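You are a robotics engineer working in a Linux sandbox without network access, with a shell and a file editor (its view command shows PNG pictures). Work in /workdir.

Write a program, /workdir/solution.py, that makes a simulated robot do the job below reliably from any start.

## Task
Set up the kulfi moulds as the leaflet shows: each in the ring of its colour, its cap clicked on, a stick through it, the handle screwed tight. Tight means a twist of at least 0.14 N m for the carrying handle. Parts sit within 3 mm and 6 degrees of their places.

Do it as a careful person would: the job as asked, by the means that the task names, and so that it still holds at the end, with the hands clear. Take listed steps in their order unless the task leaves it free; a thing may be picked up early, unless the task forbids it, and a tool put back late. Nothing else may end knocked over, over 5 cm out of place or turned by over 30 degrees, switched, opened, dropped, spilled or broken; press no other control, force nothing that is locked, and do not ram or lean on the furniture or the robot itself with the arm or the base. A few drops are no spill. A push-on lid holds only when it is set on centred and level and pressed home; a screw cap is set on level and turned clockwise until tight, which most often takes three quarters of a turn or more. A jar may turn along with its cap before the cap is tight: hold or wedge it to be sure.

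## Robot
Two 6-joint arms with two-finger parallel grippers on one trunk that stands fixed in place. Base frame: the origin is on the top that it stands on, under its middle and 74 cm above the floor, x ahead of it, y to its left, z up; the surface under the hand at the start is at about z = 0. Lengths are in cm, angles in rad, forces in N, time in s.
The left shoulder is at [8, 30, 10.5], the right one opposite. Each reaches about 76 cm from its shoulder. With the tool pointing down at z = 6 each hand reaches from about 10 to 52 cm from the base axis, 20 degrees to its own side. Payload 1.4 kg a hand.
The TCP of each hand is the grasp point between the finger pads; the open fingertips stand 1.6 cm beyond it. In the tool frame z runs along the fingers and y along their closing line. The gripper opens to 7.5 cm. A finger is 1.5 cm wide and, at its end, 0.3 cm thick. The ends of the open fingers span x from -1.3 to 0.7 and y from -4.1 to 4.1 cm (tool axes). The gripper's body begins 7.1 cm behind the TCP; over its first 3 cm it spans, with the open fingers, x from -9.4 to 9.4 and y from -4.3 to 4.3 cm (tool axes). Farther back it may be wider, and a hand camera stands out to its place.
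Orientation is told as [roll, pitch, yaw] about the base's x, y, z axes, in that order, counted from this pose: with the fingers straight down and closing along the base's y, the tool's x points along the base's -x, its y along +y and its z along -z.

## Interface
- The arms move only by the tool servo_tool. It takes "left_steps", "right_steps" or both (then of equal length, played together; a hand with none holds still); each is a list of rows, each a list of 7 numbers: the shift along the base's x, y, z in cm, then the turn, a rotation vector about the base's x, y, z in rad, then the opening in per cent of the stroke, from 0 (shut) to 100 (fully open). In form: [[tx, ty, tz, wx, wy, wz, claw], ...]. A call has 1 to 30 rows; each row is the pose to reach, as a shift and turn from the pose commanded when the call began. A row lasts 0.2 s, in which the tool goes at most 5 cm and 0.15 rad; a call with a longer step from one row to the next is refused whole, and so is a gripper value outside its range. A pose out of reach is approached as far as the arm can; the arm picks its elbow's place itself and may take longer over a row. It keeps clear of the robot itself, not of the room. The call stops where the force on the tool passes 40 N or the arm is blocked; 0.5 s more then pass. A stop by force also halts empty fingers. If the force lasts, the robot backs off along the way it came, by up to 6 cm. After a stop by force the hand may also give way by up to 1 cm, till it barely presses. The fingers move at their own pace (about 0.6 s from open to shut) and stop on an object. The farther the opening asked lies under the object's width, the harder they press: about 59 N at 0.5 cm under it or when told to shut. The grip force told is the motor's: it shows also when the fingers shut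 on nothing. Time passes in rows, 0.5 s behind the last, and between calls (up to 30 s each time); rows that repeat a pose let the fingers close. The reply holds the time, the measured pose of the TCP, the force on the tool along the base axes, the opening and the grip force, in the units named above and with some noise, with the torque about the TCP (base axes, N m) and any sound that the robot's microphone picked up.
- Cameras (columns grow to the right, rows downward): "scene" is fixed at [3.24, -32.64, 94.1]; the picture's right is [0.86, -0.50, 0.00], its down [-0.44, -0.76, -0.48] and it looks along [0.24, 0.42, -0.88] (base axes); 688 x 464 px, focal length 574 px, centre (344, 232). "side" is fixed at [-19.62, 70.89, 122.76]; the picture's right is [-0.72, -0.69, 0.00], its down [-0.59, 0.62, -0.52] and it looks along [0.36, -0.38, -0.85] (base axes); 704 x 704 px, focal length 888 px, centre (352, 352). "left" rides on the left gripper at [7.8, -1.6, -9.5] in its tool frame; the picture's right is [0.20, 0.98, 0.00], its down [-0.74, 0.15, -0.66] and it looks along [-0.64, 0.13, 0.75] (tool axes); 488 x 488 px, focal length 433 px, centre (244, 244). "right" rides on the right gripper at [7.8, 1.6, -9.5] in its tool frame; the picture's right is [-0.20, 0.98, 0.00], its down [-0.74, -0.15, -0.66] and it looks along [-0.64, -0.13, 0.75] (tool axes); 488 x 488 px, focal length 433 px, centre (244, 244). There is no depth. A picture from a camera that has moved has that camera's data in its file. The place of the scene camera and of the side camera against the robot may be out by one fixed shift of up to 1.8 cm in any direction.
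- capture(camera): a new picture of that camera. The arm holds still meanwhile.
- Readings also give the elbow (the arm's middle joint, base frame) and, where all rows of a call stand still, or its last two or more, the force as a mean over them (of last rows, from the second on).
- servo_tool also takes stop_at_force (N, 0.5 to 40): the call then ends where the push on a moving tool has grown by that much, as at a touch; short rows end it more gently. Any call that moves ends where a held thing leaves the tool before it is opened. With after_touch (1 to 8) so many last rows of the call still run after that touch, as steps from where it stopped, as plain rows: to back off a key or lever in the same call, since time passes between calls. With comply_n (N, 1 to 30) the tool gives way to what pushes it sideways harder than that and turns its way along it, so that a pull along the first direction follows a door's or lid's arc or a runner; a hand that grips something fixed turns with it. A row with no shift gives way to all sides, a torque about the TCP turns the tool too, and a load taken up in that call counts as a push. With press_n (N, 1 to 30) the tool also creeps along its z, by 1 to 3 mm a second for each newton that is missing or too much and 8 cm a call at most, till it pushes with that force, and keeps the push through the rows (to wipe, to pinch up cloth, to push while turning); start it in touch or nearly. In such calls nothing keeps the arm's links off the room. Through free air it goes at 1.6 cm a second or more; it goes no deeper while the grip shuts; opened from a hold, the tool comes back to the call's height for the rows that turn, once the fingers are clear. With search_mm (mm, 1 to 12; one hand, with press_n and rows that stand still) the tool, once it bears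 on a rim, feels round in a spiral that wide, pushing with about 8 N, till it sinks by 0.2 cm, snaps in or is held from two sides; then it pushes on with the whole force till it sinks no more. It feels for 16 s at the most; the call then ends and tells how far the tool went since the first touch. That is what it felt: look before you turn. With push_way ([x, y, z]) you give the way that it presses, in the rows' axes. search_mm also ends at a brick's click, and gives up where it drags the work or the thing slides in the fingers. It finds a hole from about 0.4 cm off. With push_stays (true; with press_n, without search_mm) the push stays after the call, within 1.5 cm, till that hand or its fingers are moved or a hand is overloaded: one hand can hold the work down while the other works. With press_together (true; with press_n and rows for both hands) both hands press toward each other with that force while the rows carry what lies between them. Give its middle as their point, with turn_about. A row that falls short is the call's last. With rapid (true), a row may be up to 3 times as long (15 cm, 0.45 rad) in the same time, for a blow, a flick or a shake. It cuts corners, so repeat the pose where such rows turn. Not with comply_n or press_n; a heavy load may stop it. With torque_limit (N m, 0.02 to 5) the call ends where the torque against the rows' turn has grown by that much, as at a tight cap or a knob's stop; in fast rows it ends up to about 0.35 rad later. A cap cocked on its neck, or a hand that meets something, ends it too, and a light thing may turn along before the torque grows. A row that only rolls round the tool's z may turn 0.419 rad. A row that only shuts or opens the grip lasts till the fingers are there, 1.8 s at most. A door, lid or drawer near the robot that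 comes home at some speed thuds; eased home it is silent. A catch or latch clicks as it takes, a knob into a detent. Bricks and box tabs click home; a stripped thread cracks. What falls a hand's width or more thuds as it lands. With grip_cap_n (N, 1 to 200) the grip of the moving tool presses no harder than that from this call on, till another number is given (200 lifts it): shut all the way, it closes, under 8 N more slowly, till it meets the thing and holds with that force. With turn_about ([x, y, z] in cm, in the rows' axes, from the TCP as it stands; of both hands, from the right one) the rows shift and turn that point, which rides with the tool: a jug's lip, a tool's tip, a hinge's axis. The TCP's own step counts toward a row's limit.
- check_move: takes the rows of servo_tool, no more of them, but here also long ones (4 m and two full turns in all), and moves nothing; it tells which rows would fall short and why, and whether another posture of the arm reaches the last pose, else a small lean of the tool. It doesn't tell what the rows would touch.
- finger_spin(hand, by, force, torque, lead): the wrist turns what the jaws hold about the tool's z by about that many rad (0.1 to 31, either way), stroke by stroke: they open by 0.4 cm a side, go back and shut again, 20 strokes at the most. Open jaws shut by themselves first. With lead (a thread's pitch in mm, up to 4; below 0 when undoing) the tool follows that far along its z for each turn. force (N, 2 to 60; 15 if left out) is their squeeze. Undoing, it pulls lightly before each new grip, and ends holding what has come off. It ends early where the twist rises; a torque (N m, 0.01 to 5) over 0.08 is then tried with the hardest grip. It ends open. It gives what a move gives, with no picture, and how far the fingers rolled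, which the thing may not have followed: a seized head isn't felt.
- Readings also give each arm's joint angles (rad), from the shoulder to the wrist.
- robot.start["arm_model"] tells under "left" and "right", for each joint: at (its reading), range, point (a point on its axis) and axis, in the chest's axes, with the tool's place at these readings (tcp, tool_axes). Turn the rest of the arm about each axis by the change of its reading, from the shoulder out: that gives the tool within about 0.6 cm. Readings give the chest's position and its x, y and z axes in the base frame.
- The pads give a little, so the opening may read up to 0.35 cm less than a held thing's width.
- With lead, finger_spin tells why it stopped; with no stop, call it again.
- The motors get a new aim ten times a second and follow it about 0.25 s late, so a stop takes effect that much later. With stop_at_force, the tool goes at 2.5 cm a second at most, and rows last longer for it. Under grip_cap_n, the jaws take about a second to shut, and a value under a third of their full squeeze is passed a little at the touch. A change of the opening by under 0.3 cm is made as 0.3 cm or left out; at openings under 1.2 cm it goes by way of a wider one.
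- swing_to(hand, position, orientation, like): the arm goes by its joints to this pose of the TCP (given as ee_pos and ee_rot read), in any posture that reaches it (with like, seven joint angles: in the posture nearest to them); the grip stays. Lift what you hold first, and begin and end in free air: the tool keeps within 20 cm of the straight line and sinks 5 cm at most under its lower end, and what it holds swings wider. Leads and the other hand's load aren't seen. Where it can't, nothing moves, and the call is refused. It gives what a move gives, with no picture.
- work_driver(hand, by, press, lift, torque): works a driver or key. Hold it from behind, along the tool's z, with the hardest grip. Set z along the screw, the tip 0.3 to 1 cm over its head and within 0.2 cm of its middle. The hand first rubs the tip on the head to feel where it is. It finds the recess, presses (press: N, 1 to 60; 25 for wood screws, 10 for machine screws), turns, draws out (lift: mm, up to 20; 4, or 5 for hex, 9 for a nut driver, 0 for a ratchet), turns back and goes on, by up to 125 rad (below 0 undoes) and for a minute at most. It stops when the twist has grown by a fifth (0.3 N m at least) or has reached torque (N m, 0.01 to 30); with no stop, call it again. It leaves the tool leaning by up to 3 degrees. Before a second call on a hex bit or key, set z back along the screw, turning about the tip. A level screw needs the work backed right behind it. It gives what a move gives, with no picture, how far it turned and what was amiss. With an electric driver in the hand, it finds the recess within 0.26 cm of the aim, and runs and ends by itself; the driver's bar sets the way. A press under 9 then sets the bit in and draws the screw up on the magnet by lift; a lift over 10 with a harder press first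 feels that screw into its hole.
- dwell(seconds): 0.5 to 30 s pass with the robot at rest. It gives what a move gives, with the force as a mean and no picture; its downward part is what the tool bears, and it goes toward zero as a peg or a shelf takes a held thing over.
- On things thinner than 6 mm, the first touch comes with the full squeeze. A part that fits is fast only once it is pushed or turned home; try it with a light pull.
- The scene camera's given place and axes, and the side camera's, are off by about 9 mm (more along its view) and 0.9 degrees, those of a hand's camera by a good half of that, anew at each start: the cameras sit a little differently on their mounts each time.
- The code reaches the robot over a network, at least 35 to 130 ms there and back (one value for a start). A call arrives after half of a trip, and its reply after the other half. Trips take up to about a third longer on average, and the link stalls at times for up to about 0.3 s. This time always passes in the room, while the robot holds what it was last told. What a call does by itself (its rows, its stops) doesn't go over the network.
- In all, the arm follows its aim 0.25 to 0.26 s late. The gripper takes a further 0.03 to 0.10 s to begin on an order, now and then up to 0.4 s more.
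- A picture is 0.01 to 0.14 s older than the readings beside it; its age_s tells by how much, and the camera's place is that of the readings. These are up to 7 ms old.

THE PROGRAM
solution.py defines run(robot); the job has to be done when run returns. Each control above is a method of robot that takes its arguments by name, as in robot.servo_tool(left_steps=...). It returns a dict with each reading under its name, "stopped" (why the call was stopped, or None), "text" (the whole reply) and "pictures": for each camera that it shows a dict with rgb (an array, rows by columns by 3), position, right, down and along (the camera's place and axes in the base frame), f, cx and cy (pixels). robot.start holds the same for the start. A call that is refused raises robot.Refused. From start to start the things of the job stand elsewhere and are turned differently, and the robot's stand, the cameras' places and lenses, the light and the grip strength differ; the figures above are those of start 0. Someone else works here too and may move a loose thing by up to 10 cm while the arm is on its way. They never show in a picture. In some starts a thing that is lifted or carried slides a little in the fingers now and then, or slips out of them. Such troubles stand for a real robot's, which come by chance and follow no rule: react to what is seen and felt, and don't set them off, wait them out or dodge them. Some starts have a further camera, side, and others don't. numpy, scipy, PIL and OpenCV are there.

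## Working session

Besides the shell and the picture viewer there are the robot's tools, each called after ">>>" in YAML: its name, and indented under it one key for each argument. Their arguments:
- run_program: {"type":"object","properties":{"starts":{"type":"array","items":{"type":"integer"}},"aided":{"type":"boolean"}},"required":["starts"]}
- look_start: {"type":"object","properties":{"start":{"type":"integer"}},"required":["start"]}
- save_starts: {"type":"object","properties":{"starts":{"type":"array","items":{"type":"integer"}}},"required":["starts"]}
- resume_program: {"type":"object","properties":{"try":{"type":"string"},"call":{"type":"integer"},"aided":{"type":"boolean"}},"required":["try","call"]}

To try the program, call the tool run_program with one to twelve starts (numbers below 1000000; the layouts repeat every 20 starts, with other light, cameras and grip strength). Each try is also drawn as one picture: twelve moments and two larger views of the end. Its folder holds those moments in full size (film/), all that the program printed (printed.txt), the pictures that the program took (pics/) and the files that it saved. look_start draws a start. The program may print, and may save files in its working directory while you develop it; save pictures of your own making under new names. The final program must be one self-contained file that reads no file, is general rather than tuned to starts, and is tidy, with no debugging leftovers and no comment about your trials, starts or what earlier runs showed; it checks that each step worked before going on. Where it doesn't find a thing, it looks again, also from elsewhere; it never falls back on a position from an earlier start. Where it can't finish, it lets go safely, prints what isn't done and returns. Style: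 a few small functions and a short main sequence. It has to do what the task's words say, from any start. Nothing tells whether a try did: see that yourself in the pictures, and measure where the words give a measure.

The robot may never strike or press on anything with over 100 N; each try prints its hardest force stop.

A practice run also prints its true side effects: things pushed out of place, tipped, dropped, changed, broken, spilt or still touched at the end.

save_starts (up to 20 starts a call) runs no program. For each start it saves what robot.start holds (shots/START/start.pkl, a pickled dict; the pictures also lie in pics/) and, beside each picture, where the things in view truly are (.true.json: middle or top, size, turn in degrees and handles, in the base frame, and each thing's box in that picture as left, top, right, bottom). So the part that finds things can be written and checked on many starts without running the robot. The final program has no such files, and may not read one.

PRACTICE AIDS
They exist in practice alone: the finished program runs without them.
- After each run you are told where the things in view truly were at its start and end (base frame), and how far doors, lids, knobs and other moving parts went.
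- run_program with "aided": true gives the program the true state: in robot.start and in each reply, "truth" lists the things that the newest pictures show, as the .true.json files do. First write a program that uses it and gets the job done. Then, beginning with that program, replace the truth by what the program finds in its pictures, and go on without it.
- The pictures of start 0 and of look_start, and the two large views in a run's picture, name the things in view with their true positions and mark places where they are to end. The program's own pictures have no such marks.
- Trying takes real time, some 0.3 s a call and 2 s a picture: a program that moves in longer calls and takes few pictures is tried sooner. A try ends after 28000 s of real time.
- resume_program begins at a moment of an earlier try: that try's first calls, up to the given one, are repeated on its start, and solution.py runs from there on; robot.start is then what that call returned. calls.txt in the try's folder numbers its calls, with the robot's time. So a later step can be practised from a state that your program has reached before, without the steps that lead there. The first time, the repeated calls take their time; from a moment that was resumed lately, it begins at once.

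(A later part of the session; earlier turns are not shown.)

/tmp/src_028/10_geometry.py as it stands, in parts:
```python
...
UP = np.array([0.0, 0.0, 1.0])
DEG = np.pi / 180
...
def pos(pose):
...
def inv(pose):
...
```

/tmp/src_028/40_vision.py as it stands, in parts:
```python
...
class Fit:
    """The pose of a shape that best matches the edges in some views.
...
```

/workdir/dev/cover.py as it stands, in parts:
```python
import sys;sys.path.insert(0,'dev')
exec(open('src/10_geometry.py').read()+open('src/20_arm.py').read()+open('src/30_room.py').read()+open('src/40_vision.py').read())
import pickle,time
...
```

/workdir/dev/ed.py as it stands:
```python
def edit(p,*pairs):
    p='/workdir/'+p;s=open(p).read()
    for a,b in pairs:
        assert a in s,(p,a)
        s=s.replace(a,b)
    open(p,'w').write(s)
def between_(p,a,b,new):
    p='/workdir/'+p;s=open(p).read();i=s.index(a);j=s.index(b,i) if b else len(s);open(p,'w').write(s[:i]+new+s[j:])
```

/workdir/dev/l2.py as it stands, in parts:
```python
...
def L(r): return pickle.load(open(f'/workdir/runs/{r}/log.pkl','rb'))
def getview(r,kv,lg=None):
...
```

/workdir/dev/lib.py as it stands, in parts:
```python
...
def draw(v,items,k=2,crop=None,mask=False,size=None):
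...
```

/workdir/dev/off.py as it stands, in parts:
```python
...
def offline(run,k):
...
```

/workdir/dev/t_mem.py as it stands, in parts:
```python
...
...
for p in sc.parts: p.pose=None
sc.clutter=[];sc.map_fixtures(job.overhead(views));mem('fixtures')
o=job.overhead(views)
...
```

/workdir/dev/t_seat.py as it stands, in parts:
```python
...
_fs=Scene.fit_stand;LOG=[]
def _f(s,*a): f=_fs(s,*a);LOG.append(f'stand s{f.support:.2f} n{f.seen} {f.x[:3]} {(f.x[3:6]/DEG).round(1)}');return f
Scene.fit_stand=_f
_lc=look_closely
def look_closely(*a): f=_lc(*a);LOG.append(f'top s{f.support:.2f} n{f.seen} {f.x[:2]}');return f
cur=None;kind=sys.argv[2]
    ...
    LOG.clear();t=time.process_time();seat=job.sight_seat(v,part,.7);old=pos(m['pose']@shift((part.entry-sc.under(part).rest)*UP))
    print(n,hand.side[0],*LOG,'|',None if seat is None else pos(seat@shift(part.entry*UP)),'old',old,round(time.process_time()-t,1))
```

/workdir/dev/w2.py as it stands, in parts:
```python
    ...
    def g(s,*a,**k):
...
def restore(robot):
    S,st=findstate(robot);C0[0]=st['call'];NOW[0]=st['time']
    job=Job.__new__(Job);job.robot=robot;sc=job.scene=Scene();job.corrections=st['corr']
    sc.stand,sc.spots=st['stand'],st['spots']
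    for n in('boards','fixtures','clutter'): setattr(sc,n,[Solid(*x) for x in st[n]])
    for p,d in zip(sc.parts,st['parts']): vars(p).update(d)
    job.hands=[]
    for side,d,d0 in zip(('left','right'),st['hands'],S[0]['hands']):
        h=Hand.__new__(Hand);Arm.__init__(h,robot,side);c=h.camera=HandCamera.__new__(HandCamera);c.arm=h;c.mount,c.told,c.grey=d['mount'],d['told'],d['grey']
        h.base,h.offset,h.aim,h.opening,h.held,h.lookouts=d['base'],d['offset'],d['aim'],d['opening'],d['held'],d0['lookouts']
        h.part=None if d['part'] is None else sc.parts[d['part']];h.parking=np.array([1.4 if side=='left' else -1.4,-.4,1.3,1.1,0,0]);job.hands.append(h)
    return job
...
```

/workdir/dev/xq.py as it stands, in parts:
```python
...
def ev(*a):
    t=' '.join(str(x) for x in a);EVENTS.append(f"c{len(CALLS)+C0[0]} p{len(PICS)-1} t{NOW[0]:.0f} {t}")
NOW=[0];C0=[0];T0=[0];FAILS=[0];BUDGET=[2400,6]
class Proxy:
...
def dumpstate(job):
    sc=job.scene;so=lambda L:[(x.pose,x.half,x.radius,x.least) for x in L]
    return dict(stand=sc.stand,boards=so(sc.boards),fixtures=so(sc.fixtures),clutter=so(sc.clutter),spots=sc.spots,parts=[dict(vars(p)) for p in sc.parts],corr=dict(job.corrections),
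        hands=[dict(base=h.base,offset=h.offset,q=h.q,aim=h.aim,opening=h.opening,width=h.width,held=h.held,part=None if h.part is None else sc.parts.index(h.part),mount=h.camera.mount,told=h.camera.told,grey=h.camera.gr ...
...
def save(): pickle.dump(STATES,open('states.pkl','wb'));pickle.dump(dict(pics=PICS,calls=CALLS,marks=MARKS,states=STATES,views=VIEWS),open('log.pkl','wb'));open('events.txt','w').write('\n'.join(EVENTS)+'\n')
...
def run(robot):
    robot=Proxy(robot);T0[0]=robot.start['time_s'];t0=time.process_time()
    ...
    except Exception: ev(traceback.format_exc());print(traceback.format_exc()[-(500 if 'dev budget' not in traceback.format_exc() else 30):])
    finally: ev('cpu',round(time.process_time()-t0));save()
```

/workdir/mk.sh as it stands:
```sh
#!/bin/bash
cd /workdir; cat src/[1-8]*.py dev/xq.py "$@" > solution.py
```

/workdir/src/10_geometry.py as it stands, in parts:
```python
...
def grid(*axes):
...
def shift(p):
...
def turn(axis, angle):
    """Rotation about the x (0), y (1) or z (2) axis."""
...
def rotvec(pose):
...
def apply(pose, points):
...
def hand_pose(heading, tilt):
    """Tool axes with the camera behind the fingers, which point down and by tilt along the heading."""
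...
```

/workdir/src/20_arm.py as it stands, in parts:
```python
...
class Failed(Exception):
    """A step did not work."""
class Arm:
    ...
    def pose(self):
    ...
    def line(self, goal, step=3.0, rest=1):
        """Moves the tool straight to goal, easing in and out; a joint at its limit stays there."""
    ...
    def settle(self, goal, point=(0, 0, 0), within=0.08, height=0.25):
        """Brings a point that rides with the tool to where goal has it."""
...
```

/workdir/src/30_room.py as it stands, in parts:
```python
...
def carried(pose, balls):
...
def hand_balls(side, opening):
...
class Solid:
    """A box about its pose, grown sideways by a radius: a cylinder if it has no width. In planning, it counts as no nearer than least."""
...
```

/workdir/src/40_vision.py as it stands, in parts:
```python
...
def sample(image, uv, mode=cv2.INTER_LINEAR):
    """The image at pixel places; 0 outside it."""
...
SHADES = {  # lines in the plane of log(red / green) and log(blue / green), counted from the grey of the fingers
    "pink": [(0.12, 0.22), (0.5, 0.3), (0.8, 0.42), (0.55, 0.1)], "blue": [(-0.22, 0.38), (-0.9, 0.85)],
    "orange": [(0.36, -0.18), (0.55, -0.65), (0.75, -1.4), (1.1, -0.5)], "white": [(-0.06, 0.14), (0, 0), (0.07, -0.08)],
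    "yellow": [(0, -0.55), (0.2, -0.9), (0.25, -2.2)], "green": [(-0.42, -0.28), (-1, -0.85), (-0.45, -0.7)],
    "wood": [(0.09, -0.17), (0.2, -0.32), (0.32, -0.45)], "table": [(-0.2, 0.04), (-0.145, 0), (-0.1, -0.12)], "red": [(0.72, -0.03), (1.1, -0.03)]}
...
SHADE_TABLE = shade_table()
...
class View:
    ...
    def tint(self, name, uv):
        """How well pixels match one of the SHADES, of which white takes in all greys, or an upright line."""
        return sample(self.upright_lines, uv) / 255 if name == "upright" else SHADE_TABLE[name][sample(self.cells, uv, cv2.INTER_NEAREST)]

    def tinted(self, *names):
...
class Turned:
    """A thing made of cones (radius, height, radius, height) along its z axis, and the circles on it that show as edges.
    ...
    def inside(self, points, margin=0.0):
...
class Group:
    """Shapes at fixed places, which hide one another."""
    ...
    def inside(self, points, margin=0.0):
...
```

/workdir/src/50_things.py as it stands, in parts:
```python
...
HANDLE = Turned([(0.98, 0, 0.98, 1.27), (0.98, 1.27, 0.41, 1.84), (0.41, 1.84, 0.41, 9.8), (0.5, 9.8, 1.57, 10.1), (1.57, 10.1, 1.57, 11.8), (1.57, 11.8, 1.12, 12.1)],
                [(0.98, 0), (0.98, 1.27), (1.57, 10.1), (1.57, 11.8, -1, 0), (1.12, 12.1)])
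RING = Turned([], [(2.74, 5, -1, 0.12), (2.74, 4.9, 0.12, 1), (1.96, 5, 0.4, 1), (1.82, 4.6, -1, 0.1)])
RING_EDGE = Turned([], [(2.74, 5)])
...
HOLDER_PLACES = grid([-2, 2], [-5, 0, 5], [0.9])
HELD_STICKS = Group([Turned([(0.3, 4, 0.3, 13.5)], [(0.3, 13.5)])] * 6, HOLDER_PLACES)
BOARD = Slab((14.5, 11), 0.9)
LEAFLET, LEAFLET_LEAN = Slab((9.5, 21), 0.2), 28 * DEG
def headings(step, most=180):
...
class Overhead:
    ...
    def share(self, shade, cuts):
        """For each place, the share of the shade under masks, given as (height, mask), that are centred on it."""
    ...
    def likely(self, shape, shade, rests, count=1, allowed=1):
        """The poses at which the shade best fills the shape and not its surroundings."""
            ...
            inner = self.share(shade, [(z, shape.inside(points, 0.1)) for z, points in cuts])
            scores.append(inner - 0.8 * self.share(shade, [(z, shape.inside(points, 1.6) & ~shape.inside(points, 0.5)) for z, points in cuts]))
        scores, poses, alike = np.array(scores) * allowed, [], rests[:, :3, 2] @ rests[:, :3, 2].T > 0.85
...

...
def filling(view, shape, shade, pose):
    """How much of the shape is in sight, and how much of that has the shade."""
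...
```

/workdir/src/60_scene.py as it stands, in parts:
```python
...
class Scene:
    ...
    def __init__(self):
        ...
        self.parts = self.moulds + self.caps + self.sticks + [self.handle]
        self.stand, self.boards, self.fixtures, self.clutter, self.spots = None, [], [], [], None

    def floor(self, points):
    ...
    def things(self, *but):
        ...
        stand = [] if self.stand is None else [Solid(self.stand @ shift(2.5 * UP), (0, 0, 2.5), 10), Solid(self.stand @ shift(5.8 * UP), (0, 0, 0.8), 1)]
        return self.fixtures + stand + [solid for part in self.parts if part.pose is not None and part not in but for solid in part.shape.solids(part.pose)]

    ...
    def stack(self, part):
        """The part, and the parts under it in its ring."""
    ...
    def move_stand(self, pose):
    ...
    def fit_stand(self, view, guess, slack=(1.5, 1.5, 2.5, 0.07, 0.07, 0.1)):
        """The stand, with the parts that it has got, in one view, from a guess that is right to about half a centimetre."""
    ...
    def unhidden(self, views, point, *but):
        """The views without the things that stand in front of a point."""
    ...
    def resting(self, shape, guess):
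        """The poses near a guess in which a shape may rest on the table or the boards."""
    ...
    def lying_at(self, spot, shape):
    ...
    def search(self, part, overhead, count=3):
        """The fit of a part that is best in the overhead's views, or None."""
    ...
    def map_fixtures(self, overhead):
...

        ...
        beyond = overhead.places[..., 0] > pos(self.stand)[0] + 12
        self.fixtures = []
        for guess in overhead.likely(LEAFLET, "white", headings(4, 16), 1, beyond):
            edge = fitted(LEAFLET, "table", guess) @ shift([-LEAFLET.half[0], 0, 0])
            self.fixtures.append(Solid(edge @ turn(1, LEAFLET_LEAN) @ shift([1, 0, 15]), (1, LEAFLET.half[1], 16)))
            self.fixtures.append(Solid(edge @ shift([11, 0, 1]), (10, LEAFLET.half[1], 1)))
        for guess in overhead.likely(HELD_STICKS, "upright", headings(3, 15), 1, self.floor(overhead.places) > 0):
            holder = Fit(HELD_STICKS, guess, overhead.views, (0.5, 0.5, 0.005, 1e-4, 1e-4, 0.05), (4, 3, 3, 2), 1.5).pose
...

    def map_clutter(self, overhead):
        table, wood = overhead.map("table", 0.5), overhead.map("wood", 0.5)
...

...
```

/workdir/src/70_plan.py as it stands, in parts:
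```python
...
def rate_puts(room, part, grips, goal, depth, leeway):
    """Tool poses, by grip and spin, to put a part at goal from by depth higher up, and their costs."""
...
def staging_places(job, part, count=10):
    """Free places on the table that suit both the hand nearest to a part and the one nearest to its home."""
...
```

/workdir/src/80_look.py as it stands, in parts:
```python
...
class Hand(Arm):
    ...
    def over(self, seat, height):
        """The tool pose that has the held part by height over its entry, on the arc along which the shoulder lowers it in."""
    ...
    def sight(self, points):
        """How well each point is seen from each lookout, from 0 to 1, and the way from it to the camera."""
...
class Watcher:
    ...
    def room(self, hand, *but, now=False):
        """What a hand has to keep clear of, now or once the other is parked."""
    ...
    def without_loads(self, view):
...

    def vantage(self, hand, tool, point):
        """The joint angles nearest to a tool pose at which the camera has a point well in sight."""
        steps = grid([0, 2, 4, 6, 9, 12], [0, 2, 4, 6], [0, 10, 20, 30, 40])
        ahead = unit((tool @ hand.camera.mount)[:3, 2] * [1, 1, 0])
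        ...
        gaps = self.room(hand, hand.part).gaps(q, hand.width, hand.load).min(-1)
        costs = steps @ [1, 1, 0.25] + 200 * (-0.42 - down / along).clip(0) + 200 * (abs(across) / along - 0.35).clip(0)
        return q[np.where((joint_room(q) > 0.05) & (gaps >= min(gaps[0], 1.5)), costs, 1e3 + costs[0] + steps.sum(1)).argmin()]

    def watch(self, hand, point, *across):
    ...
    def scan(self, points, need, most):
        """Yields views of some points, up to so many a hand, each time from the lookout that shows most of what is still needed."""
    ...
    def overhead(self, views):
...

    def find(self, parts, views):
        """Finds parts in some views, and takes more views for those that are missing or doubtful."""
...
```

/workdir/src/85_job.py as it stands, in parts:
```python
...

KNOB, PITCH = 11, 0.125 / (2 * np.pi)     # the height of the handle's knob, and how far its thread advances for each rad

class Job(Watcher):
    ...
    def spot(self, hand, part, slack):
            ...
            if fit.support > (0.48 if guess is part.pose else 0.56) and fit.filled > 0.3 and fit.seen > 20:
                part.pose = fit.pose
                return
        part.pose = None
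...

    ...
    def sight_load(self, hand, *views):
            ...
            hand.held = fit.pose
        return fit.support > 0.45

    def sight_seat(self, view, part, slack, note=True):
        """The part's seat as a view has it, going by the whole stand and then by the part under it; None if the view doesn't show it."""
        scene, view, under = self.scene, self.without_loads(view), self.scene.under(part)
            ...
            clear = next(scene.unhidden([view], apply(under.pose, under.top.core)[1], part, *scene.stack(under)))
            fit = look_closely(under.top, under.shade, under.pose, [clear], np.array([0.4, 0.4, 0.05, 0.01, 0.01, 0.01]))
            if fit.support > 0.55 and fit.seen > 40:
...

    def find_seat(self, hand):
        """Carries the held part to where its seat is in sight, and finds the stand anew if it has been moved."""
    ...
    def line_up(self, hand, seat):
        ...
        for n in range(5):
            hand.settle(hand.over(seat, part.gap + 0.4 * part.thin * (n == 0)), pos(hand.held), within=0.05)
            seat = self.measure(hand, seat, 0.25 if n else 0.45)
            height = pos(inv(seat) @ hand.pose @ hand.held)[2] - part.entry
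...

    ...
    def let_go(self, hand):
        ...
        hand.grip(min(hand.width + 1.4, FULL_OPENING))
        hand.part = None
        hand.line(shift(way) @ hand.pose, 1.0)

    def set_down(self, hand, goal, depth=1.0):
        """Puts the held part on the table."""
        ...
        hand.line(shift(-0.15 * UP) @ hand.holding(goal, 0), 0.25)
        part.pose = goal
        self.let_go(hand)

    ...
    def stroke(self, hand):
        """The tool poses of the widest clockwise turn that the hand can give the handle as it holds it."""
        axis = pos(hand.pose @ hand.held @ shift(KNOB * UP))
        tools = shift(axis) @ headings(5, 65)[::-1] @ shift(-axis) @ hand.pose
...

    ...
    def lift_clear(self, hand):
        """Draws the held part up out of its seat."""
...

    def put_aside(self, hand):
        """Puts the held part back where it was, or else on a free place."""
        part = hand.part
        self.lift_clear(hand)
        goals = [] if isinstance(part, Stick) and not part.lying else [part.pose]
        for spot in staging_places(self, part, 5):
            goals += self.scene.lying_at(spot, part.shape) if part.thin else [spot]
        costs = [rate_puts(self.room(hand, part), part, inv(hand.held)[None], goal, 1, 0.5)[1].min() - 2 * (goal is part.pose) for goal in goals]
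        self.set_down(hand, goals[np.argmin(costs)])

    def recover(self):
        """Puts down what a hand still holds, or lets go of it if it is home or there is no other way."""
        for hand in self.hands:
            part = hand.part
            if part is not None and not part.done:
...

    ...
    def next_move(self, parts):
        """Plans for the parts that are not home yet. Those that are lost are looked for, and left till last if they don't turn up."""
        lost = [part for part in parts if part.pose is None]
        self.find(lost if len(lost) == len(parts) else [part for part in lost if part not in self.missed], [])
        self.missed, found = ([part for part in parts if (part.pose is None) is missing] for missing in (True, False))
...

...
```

```bash
cd /workdir; sed -i 's/np.array(\[0.4, 0.4, 0.05, 0.01, 0.01, 0.01\])/np.array([0.4, 0.4, 0.008, 0.01, 0.01, 0.01])/' src/85_job.py; sed -i "s/{f.x\[:2\]}/{pos(f.pose@shift(a[0].length*UP)-a[2]@shift(a[0].length*UP))}/; s/ {(f.x\[3:6\]\/DEG).round(1)}//; s/,round(time.process_time()-t,1))/)/" dev/t_seat.py; for s in 31 33; do python3 dev/t_seat.py 028_start$s cap | sed 's/\[ */[/g; s/  */ /g' | head -22 | cut -d' ' -f1,2,4,9-; done;  python3 dev/t_seat.py 028_start31 stick | sed 's/\[ */[/g; s/  */ /g' | head -50
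```

```text
-- pink
70 l s0.64 top s0.72 n55 [0.02 -0.01 0.01] | [33.83 24.62 9.7 ] old [34.2 24.34 8.8 ]
71 l s0.66 top s0.64 n53 [0.01 -0.05 0.01] | [33.81 24.67 9.67] old [33.9 24.64 9.51]
72 l s0.72 top s0.83 n55 [0. 0. 0.01] | [33.8 24.6 9.68] old [33.84 24.57 9.58]
-- yellow
75 l s0.69 top s0.72 n63 [0.14 -0.02 -0. ] | [28.08 14.26 9.27] old [27.77 14.21 9.48]
76 l s0.66 top s0.61 n48 [-0.26 -0.07 0. ] | [27.88 14.22 9.47] old [27.79 14.17 9.54]
-- orange
79 l s0.63 top s0.66 n64 [0.1 -0.15 0.01] | [21.93 24.59 9.42] old [21.83 24.73 9.51]
80 l s0.68 top s0.87 n55 [-0.13 0.03 0.01] | [21.83 24.71 9.41] old [21.78 24.76 9.53]
-- white
95 l s0.71 top s0.80 n69 [0. -0.01 0. ] | [21.78 17.5 9.47] old [21.78 17.51 9.5 ]
96 l s0.68 top s0.76 n63 [0.01 -0.01 -0. ] | [21.8 17.42 9.43] old [21.85 17.38 9.36]
-- blue
99 l s0.68 top s0.69 n41 [-0.12 -0.09 0. ] | [27.83 28.12 9.4 ] old [27.86 28.12 9.67]
100 l s0.64 top s0.63 n26 [-0. 0.16 0. ] | [27.86 28.05 9.41] old [27.91 28.12 9.65]
-- green
106 l s0.66 ] top s0.67 n58 [-0.05 -0.05 0.01] | [34.05 17.71 9.53] old [34.19 17.84 8.71]
107 l s0.66 top s0.61 n42 [-0.06 -0.1 0. ] | [33.96 17.55 9.52] old [34.19 17.79 8.67]
108 l s0.65 top s0.60 n49 [-0.02 -0.01 0. ] | [33.93 17.43 9.57] old [34.16 17.67 8.73]
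109 l s0.71 top s0.64 n47 [-0.03 0.06 -0. ] | [33.93 17.52 9.54] old [34.2 17.77 8.66]
110 l s0.65 top s0.69 n55 [0.02 -0.15 0.01] | [33.87 17.31 9.55] old [34.13 17.7 8.87]
-- orange
62 l s0.65 top s0.58 n58 [0.09 -0.14 0. ] | [21.85 24.41 9.33] old [21.71 24.57 9.44]
63 l s0.66 top s0.83 n36 [-0.14 0.06 0.01] | [21.9 24.39 9.34] old [21.72 24.47 9.39]
64 l s0.66 top s0.75 n53 [-0.13 0.05 0.01] | [21.84 24.49 9.3 ] old [21.79 24.52 9.35]
65 l s0.67 top s0.85 n57 [-0.02 0. 0. ] | [21.82 24.55 9.3 ] old [21.78 24.58 9.39]
-- blue
68 l s0.63 top s0.56 n61 [0.08 0. 0. ] | [27.99 28.11 9.27] old [27.82 28.1 9.46]
69 l s0.61 top s0.80 n49 [-0.11 -0.13 0.01] | [27.8 27.92 9.49] old [27.83 27.91 9.44]
70 l s0.71 top s0.82 n54 [0.01 -0.01 0. ] | [27.84 27.98 9.45] old [27.83 27.98 9.47]
-- green
73 l s0.67 top s0.59 n67 [-0.01 -0.17 0.02] | [33.9 17.53 9.43] old [33.9 17.66 9.45]
74 l s0.68 top s0.67 n58 [-0.01 -0.05 0. ] | [33.87 17.53 9.4 ] old [33.88 17.61 9.43]
75 l s0.65 top s0.74 n58 [0.01 0.12 -0. ] | [33.86 17.65 9.54] old [33.85 17.55 9.41]
76 l s0.71 top s0.79 n60 [-0.01 -0.01 0. ] | [33.87 17.52 9.43] old [33.87 17.51 9.4 ]
-- yellow
79 r s0.67 top s0.77 n71 [0.01 0.07 0. ] | [28.15 13.93 9.41] old [28.09 13.79 9.57]
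80 r s0.60 top s0.43 n79 [0.01 -0.01 0. ] | [28.13 14.02 9.54] old [28.13 13.99 9.51]
81 r s0.00 | None old [28.13 13.99 9.51]
82 r s0.00 | None old [28.13 13.99 9.51]
83 r s0.00 | None old [28.13 13.99 9.51]
84 r s0.00 | None old [28.13 13.99 9.51]
-- green
121 l stand s0.81 n132 [-0.04 0.18 -0.05] top s0.80 n90 [-0.03 0.03 0. ] | [33.79 17.66 10.63] old [33.71 17.7 10.73]
122 l stand s0.85 n95 [-0.03 -0.03 -0.06] top s0.83 n85 [-0. 0. 0.] | [33.77 17.66 10.63] old [33.73 17.68 10.66]
123 r stand s0.70 n800 [-0.03 0.09 -0.07] top s0.80 n114 [-0.03 -0.07 0. ] | [33.84 17.67 10.54] old [33.81 17.63 10.56]
124 l stand s0.82 n85 [0. -0.15 0.06] top s0.83 n79 [-0. 0. 0.] | [33.73 17.53 10.74] old [33.71 17.55 10.76]
125 r stand s0.71 n807 [0.02 0.12 -0.09] top s0.79 n114 [0. -0.01 -0. ] | [33.86 17.62 10.52] old [33.7 17.39 10.61]
-- pink
128 l stand s0.67 n277 [0.08 -0.28 -0.09] top s0.74 n90 [-0.02 -0.01 0. ] | [33.75 24.52 10.59] old [33.67 24.52 10.68]
129 l stand s0.67 n170 [0.06 0.05 -0. ] top s0.83 n75 [-0. 0. 0.] | [33.81 24.51 10.69] old [33.71 24.52 10.78]
130 r stand s0.60 n698 [-0.05 0.27 -0.02] top s0.84 n102 [-0.1 -0.02 0. ] | [33.92 24.6 10.59] old [33.88 24.4 10.66]
131 l stand s0.67 n204 [-0.01 -0.07 0.03] top s0.84 n82 [-0. -0.01 0. ] | [33.74 24.59 10.7 ] old [33.7 24.59 10.74]
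132 r stand s0.62 n698 [0.02 -0.01 0.01] top s0.83 n100 [-0.03 -0. 0. ] | [33.89 24.51 10.62] old [33.88 24.43 10.65]
133 l stand s0.68 n199 [0. -0. 0.03] top s0.86 n80 [-0. -0.01 0. ] | [33.76 24.58 10.69] old [33.72 24.58 10.72]
134 r stand s0.62 n704 [0.02 -0.07 0.02] top s0.82 n102 [-0.01 -0. -0. ] | [33.89 24.42 10.64] old [33.89 24.42 10.64]
135 l stand s0.67 n197 [-0.04 0. 0.07] top s0.83 n80 [-0. -0. 0.] | [33.74 24.5 10.72] old [33.69 24.5 10.77]
136 r stand s0.62 n706 [0.05 -0. 0.03] top s0.81 n101 [-0. -0.01 -0. ] | [33.89 24.41 10.65] old [33.88 24.38 10.66]
-- blue
139 l stand s0.63 n662 [-0.07 -0.04 -0.09] top s0.74 n92 [-0.01 -0.02 0.01] | [27.84 27.98 10.47] old [27.6 28.13 10.68]
140 l stand s0.58 n574 [0.07 0.04 -0.08] top s0.77 n83 [-0.02 -0.01 0.01] | [27.89 28.01 10.48] old [27.68 28.13 10.66]
141 r stand s0.60 n869 [-0.26 -0.1 0.17] top s0.82 n114 [-0.07 0.07 -0. ] | [27.57 28.01 10.71] old [27.62 28.06 10.69]
142 l stand s0.59 n570 [0.23 0.15 -0.12] top s0.77 n83 [-0.01 -0. 0.01] | [27.82 28.08 10.47] old [27.64 28.18 10.61]
143 r stand s0.64 n874 [-0.22 -0.12 0.14] top s0.81 n114 [-0. -0. -0.] | [27.58 28.02 10.68] old [27.63 28.08 10.66]
-- orange
146 l stand s0.63 n868 [-0.1 0.08 -0. ] top s0.71 n80 [-0.04 -0.03 0.01] | [21.74 24.6 10.53] old [21.54 24.6 10.74]
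147 l stand s0.62 n825 [0. -0.03 -0.07] top s0.77 n72 [-0.02 -0.01 0. ] | [21.73 24.53 10.48] old [21.53 24.54 10.67]
148 r stand s0.60 n887 [0.1 0.28 0.04] top s0.83 n114 [0.02 -0.07 0. ] | [21.84 24.64 10.62] old [21.79 24.37 10.72]
149 l stand s0.61 n839 [-0.07 -0.34 0.08] top s0.86 n75 [-0.05 0.03 0.01] | [21.74 24.51 10.61] old [21.6 24.51 10.75]
150 r stand s0.61 n878 [0.09 -0. 0.13] top s0.83 n109 [-0.02 0.01 0. ] | [21.82 24.53 10.66] old [21.79 24.37 10.72]
-- white
153 l stand s0.65 n853 [-0.1 0.21 0.03] top s0.80 n87 [-0.07 0.04 0.01] | [21.66 17.72 10.56] old [21.55 17.75 10.74]
154 l stand s0.64 n712 [-0.09 -0.17 0.02] top s0.78 n82 [0. 0. 0.] | [21.65 17.58 10.61] old [21.57 17.61 10.69]
155 r stand s0.58 n1122 [0.18 0.34 -0.06] top s0.78 n123 [0.02 -0.02 0.01] | [21.84 17.81 10.48] old [21.7 17.2 10.73]
156 l stand s0.65 n690 [-0.15 -0.36 0. ] top s0.80 n81 [0. -0. 0.01] | [21.65 17.57 10.56] old [21.53 17.6 10.69]
157 r stand s0.60 n1080 [0.16 0.33 -0.06] top s0.77 n113 [-0. -0. 0.01] | [21.85 17.77 10.49] old [21.7 17.16 10.72]
-- yellow
160 l stand s0.58 n290 [-0.29 0.5 0.45] top s0.68 n78 [-0.1 -0.01 -0.01] | [27.52 14.5 11.08] old [27.76 14.31 10.79]
161 l stand s0.65 n240 [0.21 -0.24 0.29] top s0.79 n70 [-0.01 -0.01 -0. ] | [27.65 14.2 10.88] old [27.71 14.15 10.8 ]
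162 r stand s0.55 n1165 [0.16 0. -0.03] top s0.84 n123 [0.03 -0.03 0.01] | [27.86 14.19 10.57] old [27.63 13.99 10.69]
163 l stand s0.65 n247 [-0.07 0.18 0.23] top s0.83 n73 [-0. -0. -0.] | [27.74 14.28 10.78] old [27.79 14.24 10.71]
164 r stand s0.56 n1146 [0.12 -0.13 -0.06] top s0.80 n123 [0.03 -0. 0.01] | [27.93 14.22 10.54] old [27.64 13.98 10.68]
```

```bash
cd /workdir; cat > /tmp/e3.py <<'E'
exec(open('/workdir/dev/ed.py').read())
between_('src/85_job.py',"    def sight_seat(","    def find_seat(",'''    def sight_seat(self, view, part, slack, note=True):
        """The part's seat as a view has it, going by the whole stand and then by the part under it; None if the view doesn't show it."""
        scene, view, under = self.scene, self.without_loads(view), self.scene.under(part)
        stand = scene.fit_stand(view, scene.stand, np.array([slack, slack, 0.6 * slack, 0.015, 0.015, slack / 12]))
        error, seat, support = stand.pose @ inv(scene.stand), scene.seat(part), stand.support
        if under:
            view.pose = inv(error) @ view.pose
            clear = next(scene.unhidden([view], apply(under.pose, under.top.core)[1], part, *scene.stack(under)))
            fit = look_closely(under.top, under.shade, under.pose, [clear], np.array([0.4, 0.4, 0.01, 0.01, 0.01, 0.01]))
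            if fit.support > 0.55 and fit.seen > 40:
                seat, support = fit.pose @ shift(-under.rest * UP), support + fit.support - 0.55
        if support < 0.45 or stand.seen < 40:
            return None
        if note:
            if under:
                under.pose = seat @ shift(under.rest * UP)
            scene.move_stand(stand.pose)
        return error @ seat

''')
E
python3 /tmp/e3.py; cat > dev/t_handle.py <<'E'
exec(open('/workdir/dev/off.py').read())
_r=refine;FITS=[]
def refine(shape,shade,guess,views,*a):
    f=_r(shape,shade,guess,views,*a);FITS.append(f);f.views=views;return f
ims=[]
for run in sys.argv[1:]:
    lg=L(run);job=offline(run,0);sc=job.scene
    views=[getview(run,kv,lg) for kv in lg['views']['survey']]
    sc.handle.pose=None;FITS.clear();f=sc.search(sc.handle,job.overhead(views),6)
    print(run,[(round(g.merit,2),round(g.support,2),int(g.seen)) for g in sorted(FITS,key=lambda g:-g.merit)[:4]],pos(f.pose),f.pose[:3,2])
    ims+=[draw(v,[(HANDLE,f.pose)],3,1.4,size=300) for v in f.views[:2]]
out=Image.new('RGB',(1200,300*((len(ims)+3)//4)))
for i,im in enumerate(ims): out.paste(im,(i%4*300,i//4*300))
out.save('/workdir/v/m.png')
E
python3 dev/t_handle.py 028_start{22,26,27,31,32,33} | sed 's/np.float[0-9]*//g'
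```

```text
028_start22 [((0.52), (0.59), 531), ((0.38), (0.46), 577), ((0.38), (0.45), 537), ((0.29), (0.4), 504)] [51.62 40.44  0.89] [-0.85 -0.52  0.12]
028_start26 [((0.37), (0.42), 567), ((0.34), (0.39), 567), ((0.32), (0.41), 332), ((0.31), (0.37), 573)] [51.11 10.97  0.94] [-0.09 -0.99  0.08]
028_start27 [((0.38), (0.49), 556), ((0.25), (0.4), 545), ((0.22), (0.27), 551), ((0.18), (0.24), 486)] [40.2  37.22  1.88] [ 0.17 -0.98 -0.06]
028_start31 [((0.52), (0.66), 529), ((0.28), (0.43), 519), ((0.19), (0.24), 306), ((0.18), (0.34), 146)] [37.06 62.94  0.89] [ 0.11 -0.99  0.12]
028_start32 [((0.61), (0.69), 549), ((0.43), (0.63), 78), ((0.43), (0.57), 102), ((0.4), (0.6), 81)] [49.15 38.61  0.9 ] [-0.56 -0.82  0.13]
028_start33 [((0.55), (0.66), 450), ((0.35), (0.49), 473), ((0.27), (0.43), 35), ((0.25), (0.43), 28)] [33.48 41.46  1.84] [-0.79 -0.61  0.05]
```

View /workdir/v/m.png

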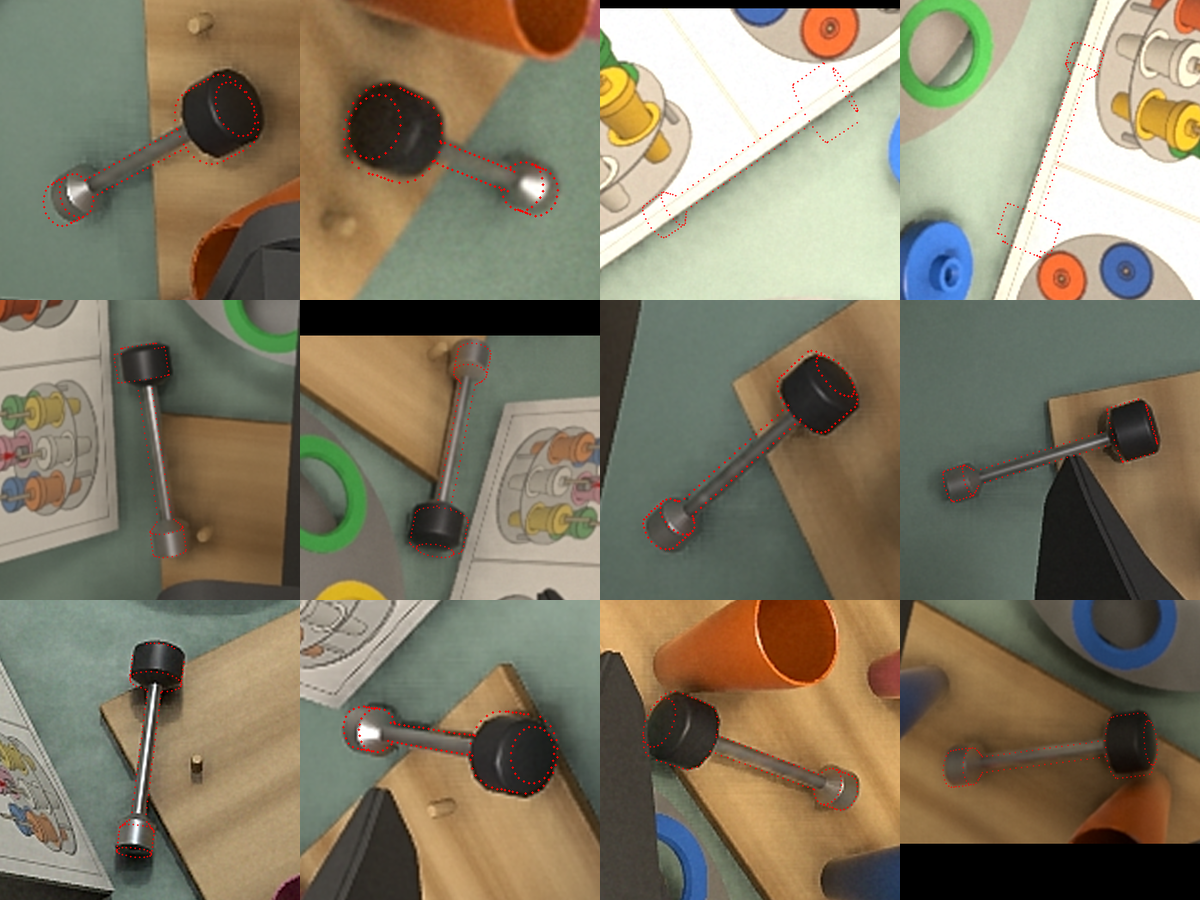

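```bash
cd /workdir; cat > /tmp/e4.py <<'E'
exec(open('/workdir/dev/ed.py').read())
edit('src/40_vision.py',
("""        \"\"\"How well pixels match one of the SHADES, of which white takes in all greys, or an upright line.\"\"\"
        return sample(self.upright_lines, uv) / 255 if name == "upright" else SHADE_TABLE[name][sample(self.cells, uv, cv2.INTER_NEAREST)]
""","""        \"\"\"How well pixels match one of the SHADES, of which white takes in all greys, or black, or an upright line.\"\"\"
        if name == "black":
            light = self.image[::8, ::8][self.free[::8, ::8] > 0].max(-1)
            return self.tint("white", uv) * (3.2 - 4 * sample(self.image, uv).max(-1) / np.median(np.r_[light, 1])).clip(0, 1)
        return sample(self.upright_lines, uv) / 255 if name == "upright" else SHADE_TABLE[name][sample(self.cells, uv, cv2.INTER_NEAREST)]
"""))
edit('src/50_things.py',
("RING = Turned(","KNOB = Turned([(1.57, 10.1, 1.57, 12.1)], [(1.57, 12.1)])\nRING = Turned("),
("""            scores.append(inner - 0.8 *""","""            inner += 0.7 * self.share("black", [(z, KNOB.inside(points, 0.1)) for z, points in cuts]) - 0.4 if shape is HANDLE else 0
            scores.append(inner - 0.8 *"""),
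("""    return fit


def look_closely""","""    fit.merit *= 0.5 + 0.8 * np.mean([filling(view, KNOB, "black", fit.pose)[1] for view in views]) if shape is HANDLE else 1
    return fit


def look_closely"""))
s=open('/workdir/src/85_job.py').read()
s=s.replace("KNOB, PITCH = 11, 0.125 / (2 * np.pi)     # the height of the handle's knob, and how far its thread advances for each rad","PITCH = 0.125 / (2 * np.pi)     # how far the handle's thread advances for each rad").replace("shift(KNOB * UP)","shift(KNOB.core[1])")
open('/workdir/src/85_job.py','w').write(s)
E
python3 /tmp/e4.py; python3 dev/t_handle.py 028_start{22,26,27,31,32,33} | sed 's/np.float[0-9]*//g'; grep -a "search handle" runs/028_start26/events.txt
```

```text
028_start22 [((0.41), (0.36), 249), ((0.33), (0.39), 552), ((0.32), (0.38), 551), ((0.32), (0.36), 487)] [ 48.27 -10.99   0.95] [0.29 0.95 0.07]
028_start26 [((0.37), (0.36), 363), ((0.32), (0.39), 467), ((0.31), (0.39), 555), ((0.3), (0.33), 494)] [48.85 -9.68  0.94] [0.23 0.97 0.13]
028_start27 [((0.43), (0.51), 560), ((0.33), (0.39), 556), ((0.3), (0.35), 404), ((0.27), (0.3), 531)] [40.44 37.15  1.89] [ 0.15 -0.99 -0.06]
028_start31 [((0.42), (0.4), 100), ((0.37), (0.37), 142), ((0.32), (0.36), 522), ((0.19), (0.29), 120)] [35.23 -4.25  1.85] [-0.64  0.76 -0.02]
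028_start32 [((0.69), (0.69), 549), ((0.41), (0.57), 102), ((0.3), (0.62), 77), ((0.29), (0.44), 520)] [49.15 38.61  0.89] [-0.56 -0.82  0.13]
028_start33 [((0.59), (0.61), 435), ((0.3), (0.43), 28), ((0.28), (0.36), 134), ((0.25), (0.34), 306)] [33.56 41.5   1.85] [-0.79 -0.61  0.05]
c67 p26 t204 search handle 24 0.34 
c78 p30 t272 search handle 28 0.57 
```

View /workdir/v/m.png

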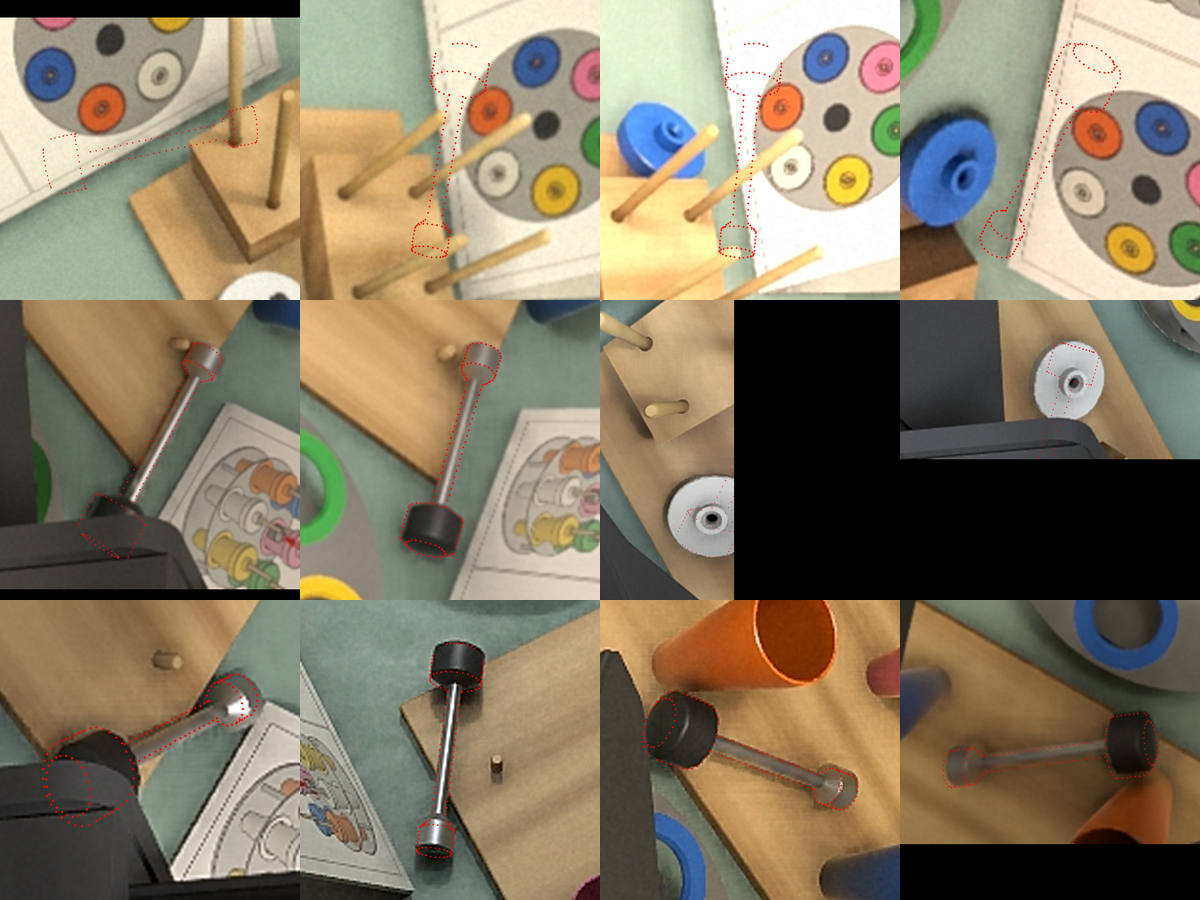

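```bash
cd /workdir; sed -i 's/(3.2 - 4 \* sample(self.image, uv).max(-1) \/ np.median(np.r_\[light, 1\]))/(3.2 - 4 \/ np.median(np.r_[light, 1]) * sample(self.image, uv).max(-1))/' src/40_vision.py; python3 dev/t_handle.py 028_start{22,26,27,31,32,33} | sed 's/np.float[0-9]*//g'
```

```text
028_start22 [((0.63), (0.62), 528), ((0.45), (0.61), 54), ((0.35), (0.41), 283), ((0.35), (0.58), 109)] [51.46 40.09  0.89] [-0.85 -0.52  0.12]
028_start26 [((0.63), (0.68), 331), ((0.35), (0.52), 359), ((0.22), (0.37), 441), ((0.2), (0.42), 392)] [36.23 37.24  1.9 ] [ 0.98 -0.19  0.03]
028_start27 [((0.43), (0.51), 560), ((0.31), (0.38), 439), ((0.3), (0.37), 556), ((0.23), (0.4), 233)] [40.44 37.15  1.89] [ 0.15 -0.99 -0.06]
028_start31 [((0.59), (0.66), 538), ((0.43), (0.56), 34), ((0.36), (0.39), 59), ((0.3), (0.45), 63)] [36.98 63.08  0.89] [ 0.12 -0.99  0.12]
028_start32 [((0.69), (0.69), 549), ((0.45), (0.53), 80), ((0.43), (0.69), 89), ((0.41), (0.57), 102)] [49.15 38.61  0.89] [-0.56 -0.82  0.13]
028_start33 [((0.59), (0.61), 435), ((0.42), (0.6), 28), ((0.31), (0.41), 32), ((0.3), (0.43), 28)] [33.56 41.5   1.85] [-0.79 -0.61  0.05]
```

```bash
cd /workdir; cat > /tmp/e5.py <<'E'
exec(open('/workdir/dev/ed.py').read())
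edit('src/50_things.py',
("""    fit.merit *= 0.5 + 0.8 * np.mean([filling(view, KNOB, "black", fit.pose)[1] for view in views]) if shape is HANDLE else 1
""","""    if shape is HANDLE:
        fit.merit *= (0.6 + np.mean([filling(view, KNOB, "black", fit.pose)[1] for view in views])) * fit.seen / (fit.seen + 60)
"""),
("HELD_STICKS = Group([Turned([(0.3, 4, 0.3, 13.5)], [(0.3, 13.5)])] * 6, HOLDER_PLACES)\n","SHAFT = Turned([(0.3, 4, 0.3, 13.5)], [(0.3, 13.5)])\n"))
between_('src/60_scene.py','        for guess in overhead.likely(HELD_STICKS',"    def map_clutter",'''        self.map_holder(overhead)
        self.map_clutter(overhead)

    def map_holder(self, overhead):
        """Finds the holder by the sticks that may still stand in it, and notes those that do."""
        places = {stick: place for stick, place in zip(self.sticks, HOLDER_PLACES) if not stick.done and (stick.pose is None or not stick.lying)}
        shafts, away = Group([SHAFT] * len(places), list(places.values())), np.linalg.norm(overhead.places - pos(self.stand), axis=-1)
        allowed = (away > 12) * (np.linalg.norm(overhead.places - pos(self.holder[0].pose), axis=-1) < 12 if self.holder else self.floor(overhead.places) > 0)
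        for guess in overhead.likely(shafts, "upright", headings(3, 15), 1, allowed):
            fit = Fit(shafts, guess, overhead.views, (0.5, 0.5, 0.005, 1e-4, 1e-4, 0.05), (4, 3, 3, 2), 1.5)
            poses = {stick: shift(pos(fit.pose @ shift(place))) for stick, place in places.items()}
            there = [stick for stick in poses if not self.holder or Fit(SHAFT, poses[stick], overhead.views, (0.1, 0.1, 0.01, 0.01, 0.01, 0.01), (3, 2, 2), 1).support > 0.4]
            if there:
                self.holder = [Solid(fit.pose @ shift(2.2 * UP), (4, 7.5, 2.2))]
            for stick in there:
                stick.pose = poses[stick]

''')
edit('src/60_scene.py',
("self.stand, self.boards, self.fixtures, self.clutter, self.spots = None, [], [], [], None","self.stand, self.boards, self.leaflet, self.holder, self.clutter, self.spots = None, [], [], [], [], None"),
("        return self.fixtures + stand + [","        return self.leaflet + self.holder + stand + ["),
("        self.fixtures = []\n",""),
("""            self.fixtures.append(Solid(edge @ turn(1, LEAFLET_LEAN) @ shift([1, 0, 15]), (1, LEAFLET.half[1], 16)))
            self.fixtures.append(Solid(edge @ shift([11, 0, 1]), (10, LEAFLET.half[1], 1)))
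""","""            self.leaflet = [Solid(edge @ turn(1, LEAFLET_LEAN) @ shift([1, 0, 15]), (1, LEAFLET.half[1], 16)), Solid(edge @ shift([11, 0, 1]), (10, LEAFLET.half[1], 1))]
"""))
edit('src/80_look.py',
("""    def vantage(self, hand, tool, point):
        \"\"\"The joint angles nearest to a tool pose at which the camera has a point well in sight.\"\"\"
""","""    def vantage(self, hand, tool, point):
        \"\"\"The joint angles nearest to a tool pose at which the camera has a point well in sight, and not behind a held cap.\"\"\"
"""),
("""+ 200 * (abs(across) / along - 0.35).clip(0)
""","""+ 200 * (abs(across) / along - 0.35).clip(0)
        costs += 80 * (down / along + 0.26).clip(0) * isinstance(hand.part, Cap)
"""),
("""    def find(self, parts, views):""","""    def find_holder(self):
        middle = pos(self.scene.holder[0].pose) * [1, 1, 0] if self.scene.holder else pos(self.scene.stand) - [0, 26, 0]
        points = middle + grid([-6, 0, 6], [-9, 0, 9], [8])
        self.scene.map_holder(self.overhead(list(self.scan(points, np.full(len(points), 3.0), 5))))

    def find(self, parts, views):"""))
edit('src/85_job.py',
("""        lost = [part for part in parts if part.pose is None]
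""","""        if any(isinstance(part, Stick) and part.pose is None and part not in self.missed for part in parts):
            self.find_holder()
        lost = [part for part in parts if part.pose is None]
"""),
("""            hand.settle(hand.over(seat, part.gap + 0.4 * part.thin * (n == 0)), pos(hand.held), within=0.05)
""","""            tool = hand.over(seat, part.gap + 0.4 * part.thin * (n == 0))
            if np.linalg.norm(rotvec(tool @ inv(hand.pose))) > 12 * DEG:
                raise Failed(f"the {part} has turned in the fingers")
            hand.settle(tool, pos(hand.held), within=0.05)
"""),
("""        hand.part = None
        hand.line(shift(way) @ hand.pose, 1.0)
""","""        hand.part = None
        with suppress(Failed):
            hand.line(shift(way) @ hand.pose, 1.0)
"""))
between_('src/85_job.py',"    def put_aside(","    def recover(",'''    def put_aside(self, hand):
        """Puts the held part back where it was or on a free place; tilted, if it can't be put down square as it is held."""
        part, scene = hand.part, self.scene
        self.lift_clear(hand)
        goals = [] if isinstance(part, Stick) and not part.lying else [(-2, part.pose)]
        tilted = hand_pose(0, 10 * DEG) @ hand.held
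        balls = np.vstack([carried(tilted, part.balls), carried(tilted @ inv(hand.held), hand_balls(hand.side, hand.width))])
        tilted = shift([*-pos(tilted)[:2], 0.2 - (balls[:, 2] - balls[:, 3]).min()]) @ tilted
        for spot in staging_places(self, part, 5):
            goals += [(0, goal) for goal in (scene.lying_at(spot, part.shape) if part.thin else [spot])] + [(20, goal) for goal in spot @ headings(60) @ tilted]
        costs = [cost + rate_puts(self.room(hand, part), part, inv(hand.held)[None], goal, 1, 0.5)[1].min() for cost, goal in goals]
        self.set_down(hand, goals[np.argmin(costs)][1])

''')
edit('dev/xq.py',("fixtures=so(sc.fixtures)","leaflet=so(sc.leaflet),holder=so(sc.holder)"))
for f in('dev/w2.py','dev/off.py'):
    edit(f,("    for n in('boards','fixtures','clutter')","    if 'fixtures' in st: st['leaflet'],st['holder']=st['fixtures'][:2],st['fixtures'][2:]\n    for n in('boards','leaflet','holder','clutter')"))
edit('dev/t_mem.py',("sc.clutter=[];","sc.clutter=[];print([pos(x.pose) for x in sc.holder]);sc.holder=[];"),("mem('fixtures')","mem('fixtures');print([pos(x.pose) for x in sc.holder]);_F=Fit.__init__\ndef _g(s,sh,*a,**k): _F(s,sh,*a,**k);sh is SHAFT and print('shaft',round(s.support,2),s.seen)\nFit.__init__=_g;sc.map_holder(job.overhead(views));print([pos(x.pose) for x in sc.holder])"))
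E
python3 /tmp/e5.py; python3 dev/t_mem.py 028_start26 | grep -v -E "cap|mould"; python3 dev/t_route.py | grep -v "np.int"
```

```text
start 119 MB peak 113 now 0.7
views 24 167 MB peak 167 now 0.9
[array([ 42.5 , -13.6 ,   2.19])]
fixtures 221 MB peak 221 now 2.9
[array([ 42.51, -13.6 ,   2.19])]
shaft 0.76 429
shaft 0.79 561
shaft 0.82 541
shaft 0.81 403
shaft 0.82 539
shaft 0.79 542
[array([ 42.51, -13.6 ,   2.19])]
handle 0.66 [36.23 37.24  1.9 ] [ 0.98 -0.19  0.03] [36.3  37.55  1.89]
search 239 MB peak 239 now 9.5
413 4182
sight 314 MB peak 308 now 9.7
gaps 408 MB peak 288 now 10.5
028_start22 green mould left 10.272612776150744 [32.57 46.4   1.12] [0.   0.99 0.12] q [-0.41  0.05  1.75  1.16  0.12 -0.56] [-1.4  -0.41  1.3   1.1  -0.01  0.01]
goal [ 0.93  0.54  1.41  1.31 -0.28 -0.57] tilt 16.0 [32.56 53.4   2.21]
[array([ 0.39, -0.06,  1.41,  1.23, -0.39, -0.73]), array([ 0.93,  0.54,  1.41,  1.31, -0.28, -0.57])]
028_start26 white mould left 11.639513711398477 [27.46 48.13  1.12] [-0.35  0.92  0.16] q [ 1.39 -0.41  1.3   1.1   0.02  0.  ] [-1.39 -0.42  1.31  1.11 -0.01  0.  ]
goal [0.75 0.1  1.93 1.13 0.06 1.96] tilt 2.0 [24.83 54.94  2.49]
[array([ 0.7 , -0.18,  1.91,  1.43,  0.06,  1.91]), array([0.75, 0.1 , 1.93, 1.13, 0.06, 1.96])]
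028_start27 green mould left 8.804490106780467 [16.34 52.87  1.12] [-0.21  0.97  0.13] q [-0.45  0.24  1.52  1.31  0.31 -1.26] [-1.4  -0.4   1.29  1.11  0.   -0.01]
goal [ 1.47  0.55  1.46  1.43 -0.22 -0.18] tilt 22.0 [14.83 59.72  2.34]
[array([ 0.74,  0.1 ,  1.21,  1.36, -0.35, -0.34]), array([ 1.47,  0.55,  1.46,  1.43, -0.22, -0.18])]
```

```bash
cd /workdir; cat > /tmp/e6.py <<'E'
exec(open('/workdir/dev/ed.py').read())
edit('src/60_scene.py',("(3, 2, 2), 1).support > 0.4]","(3, 2, 2), 1).support > 0.55]"))
edit('src/85_job.py',("        part.pose = goal\n","        part.pose = self.scene.resting(part.shape, goal)[0]\n"),
("                part.pose = fit.pose\n                leaning","                part.pose = shift((part.rest - pos(fit.pose)[2]) * UP) @ fit.pose\n                leaning"))
edit('dev/xq.py',("BUDGET=[2400,6]","BUDGET=[2300,9]"),("ev('cpu',round(time.process_time()-t0))","ev('cpu',round(time.process_time()-t0),'MB',__import__('resource').getrusage(0).ru_maxrss//1024)"))
E
python3 /tmp/e6.py; ./mk.sh dev/w2.py dev/w3.py; python3 -m pyflakes solution.py 2>/dev/null | head; python3 -c "import solution"
```

```text
(no output)
```

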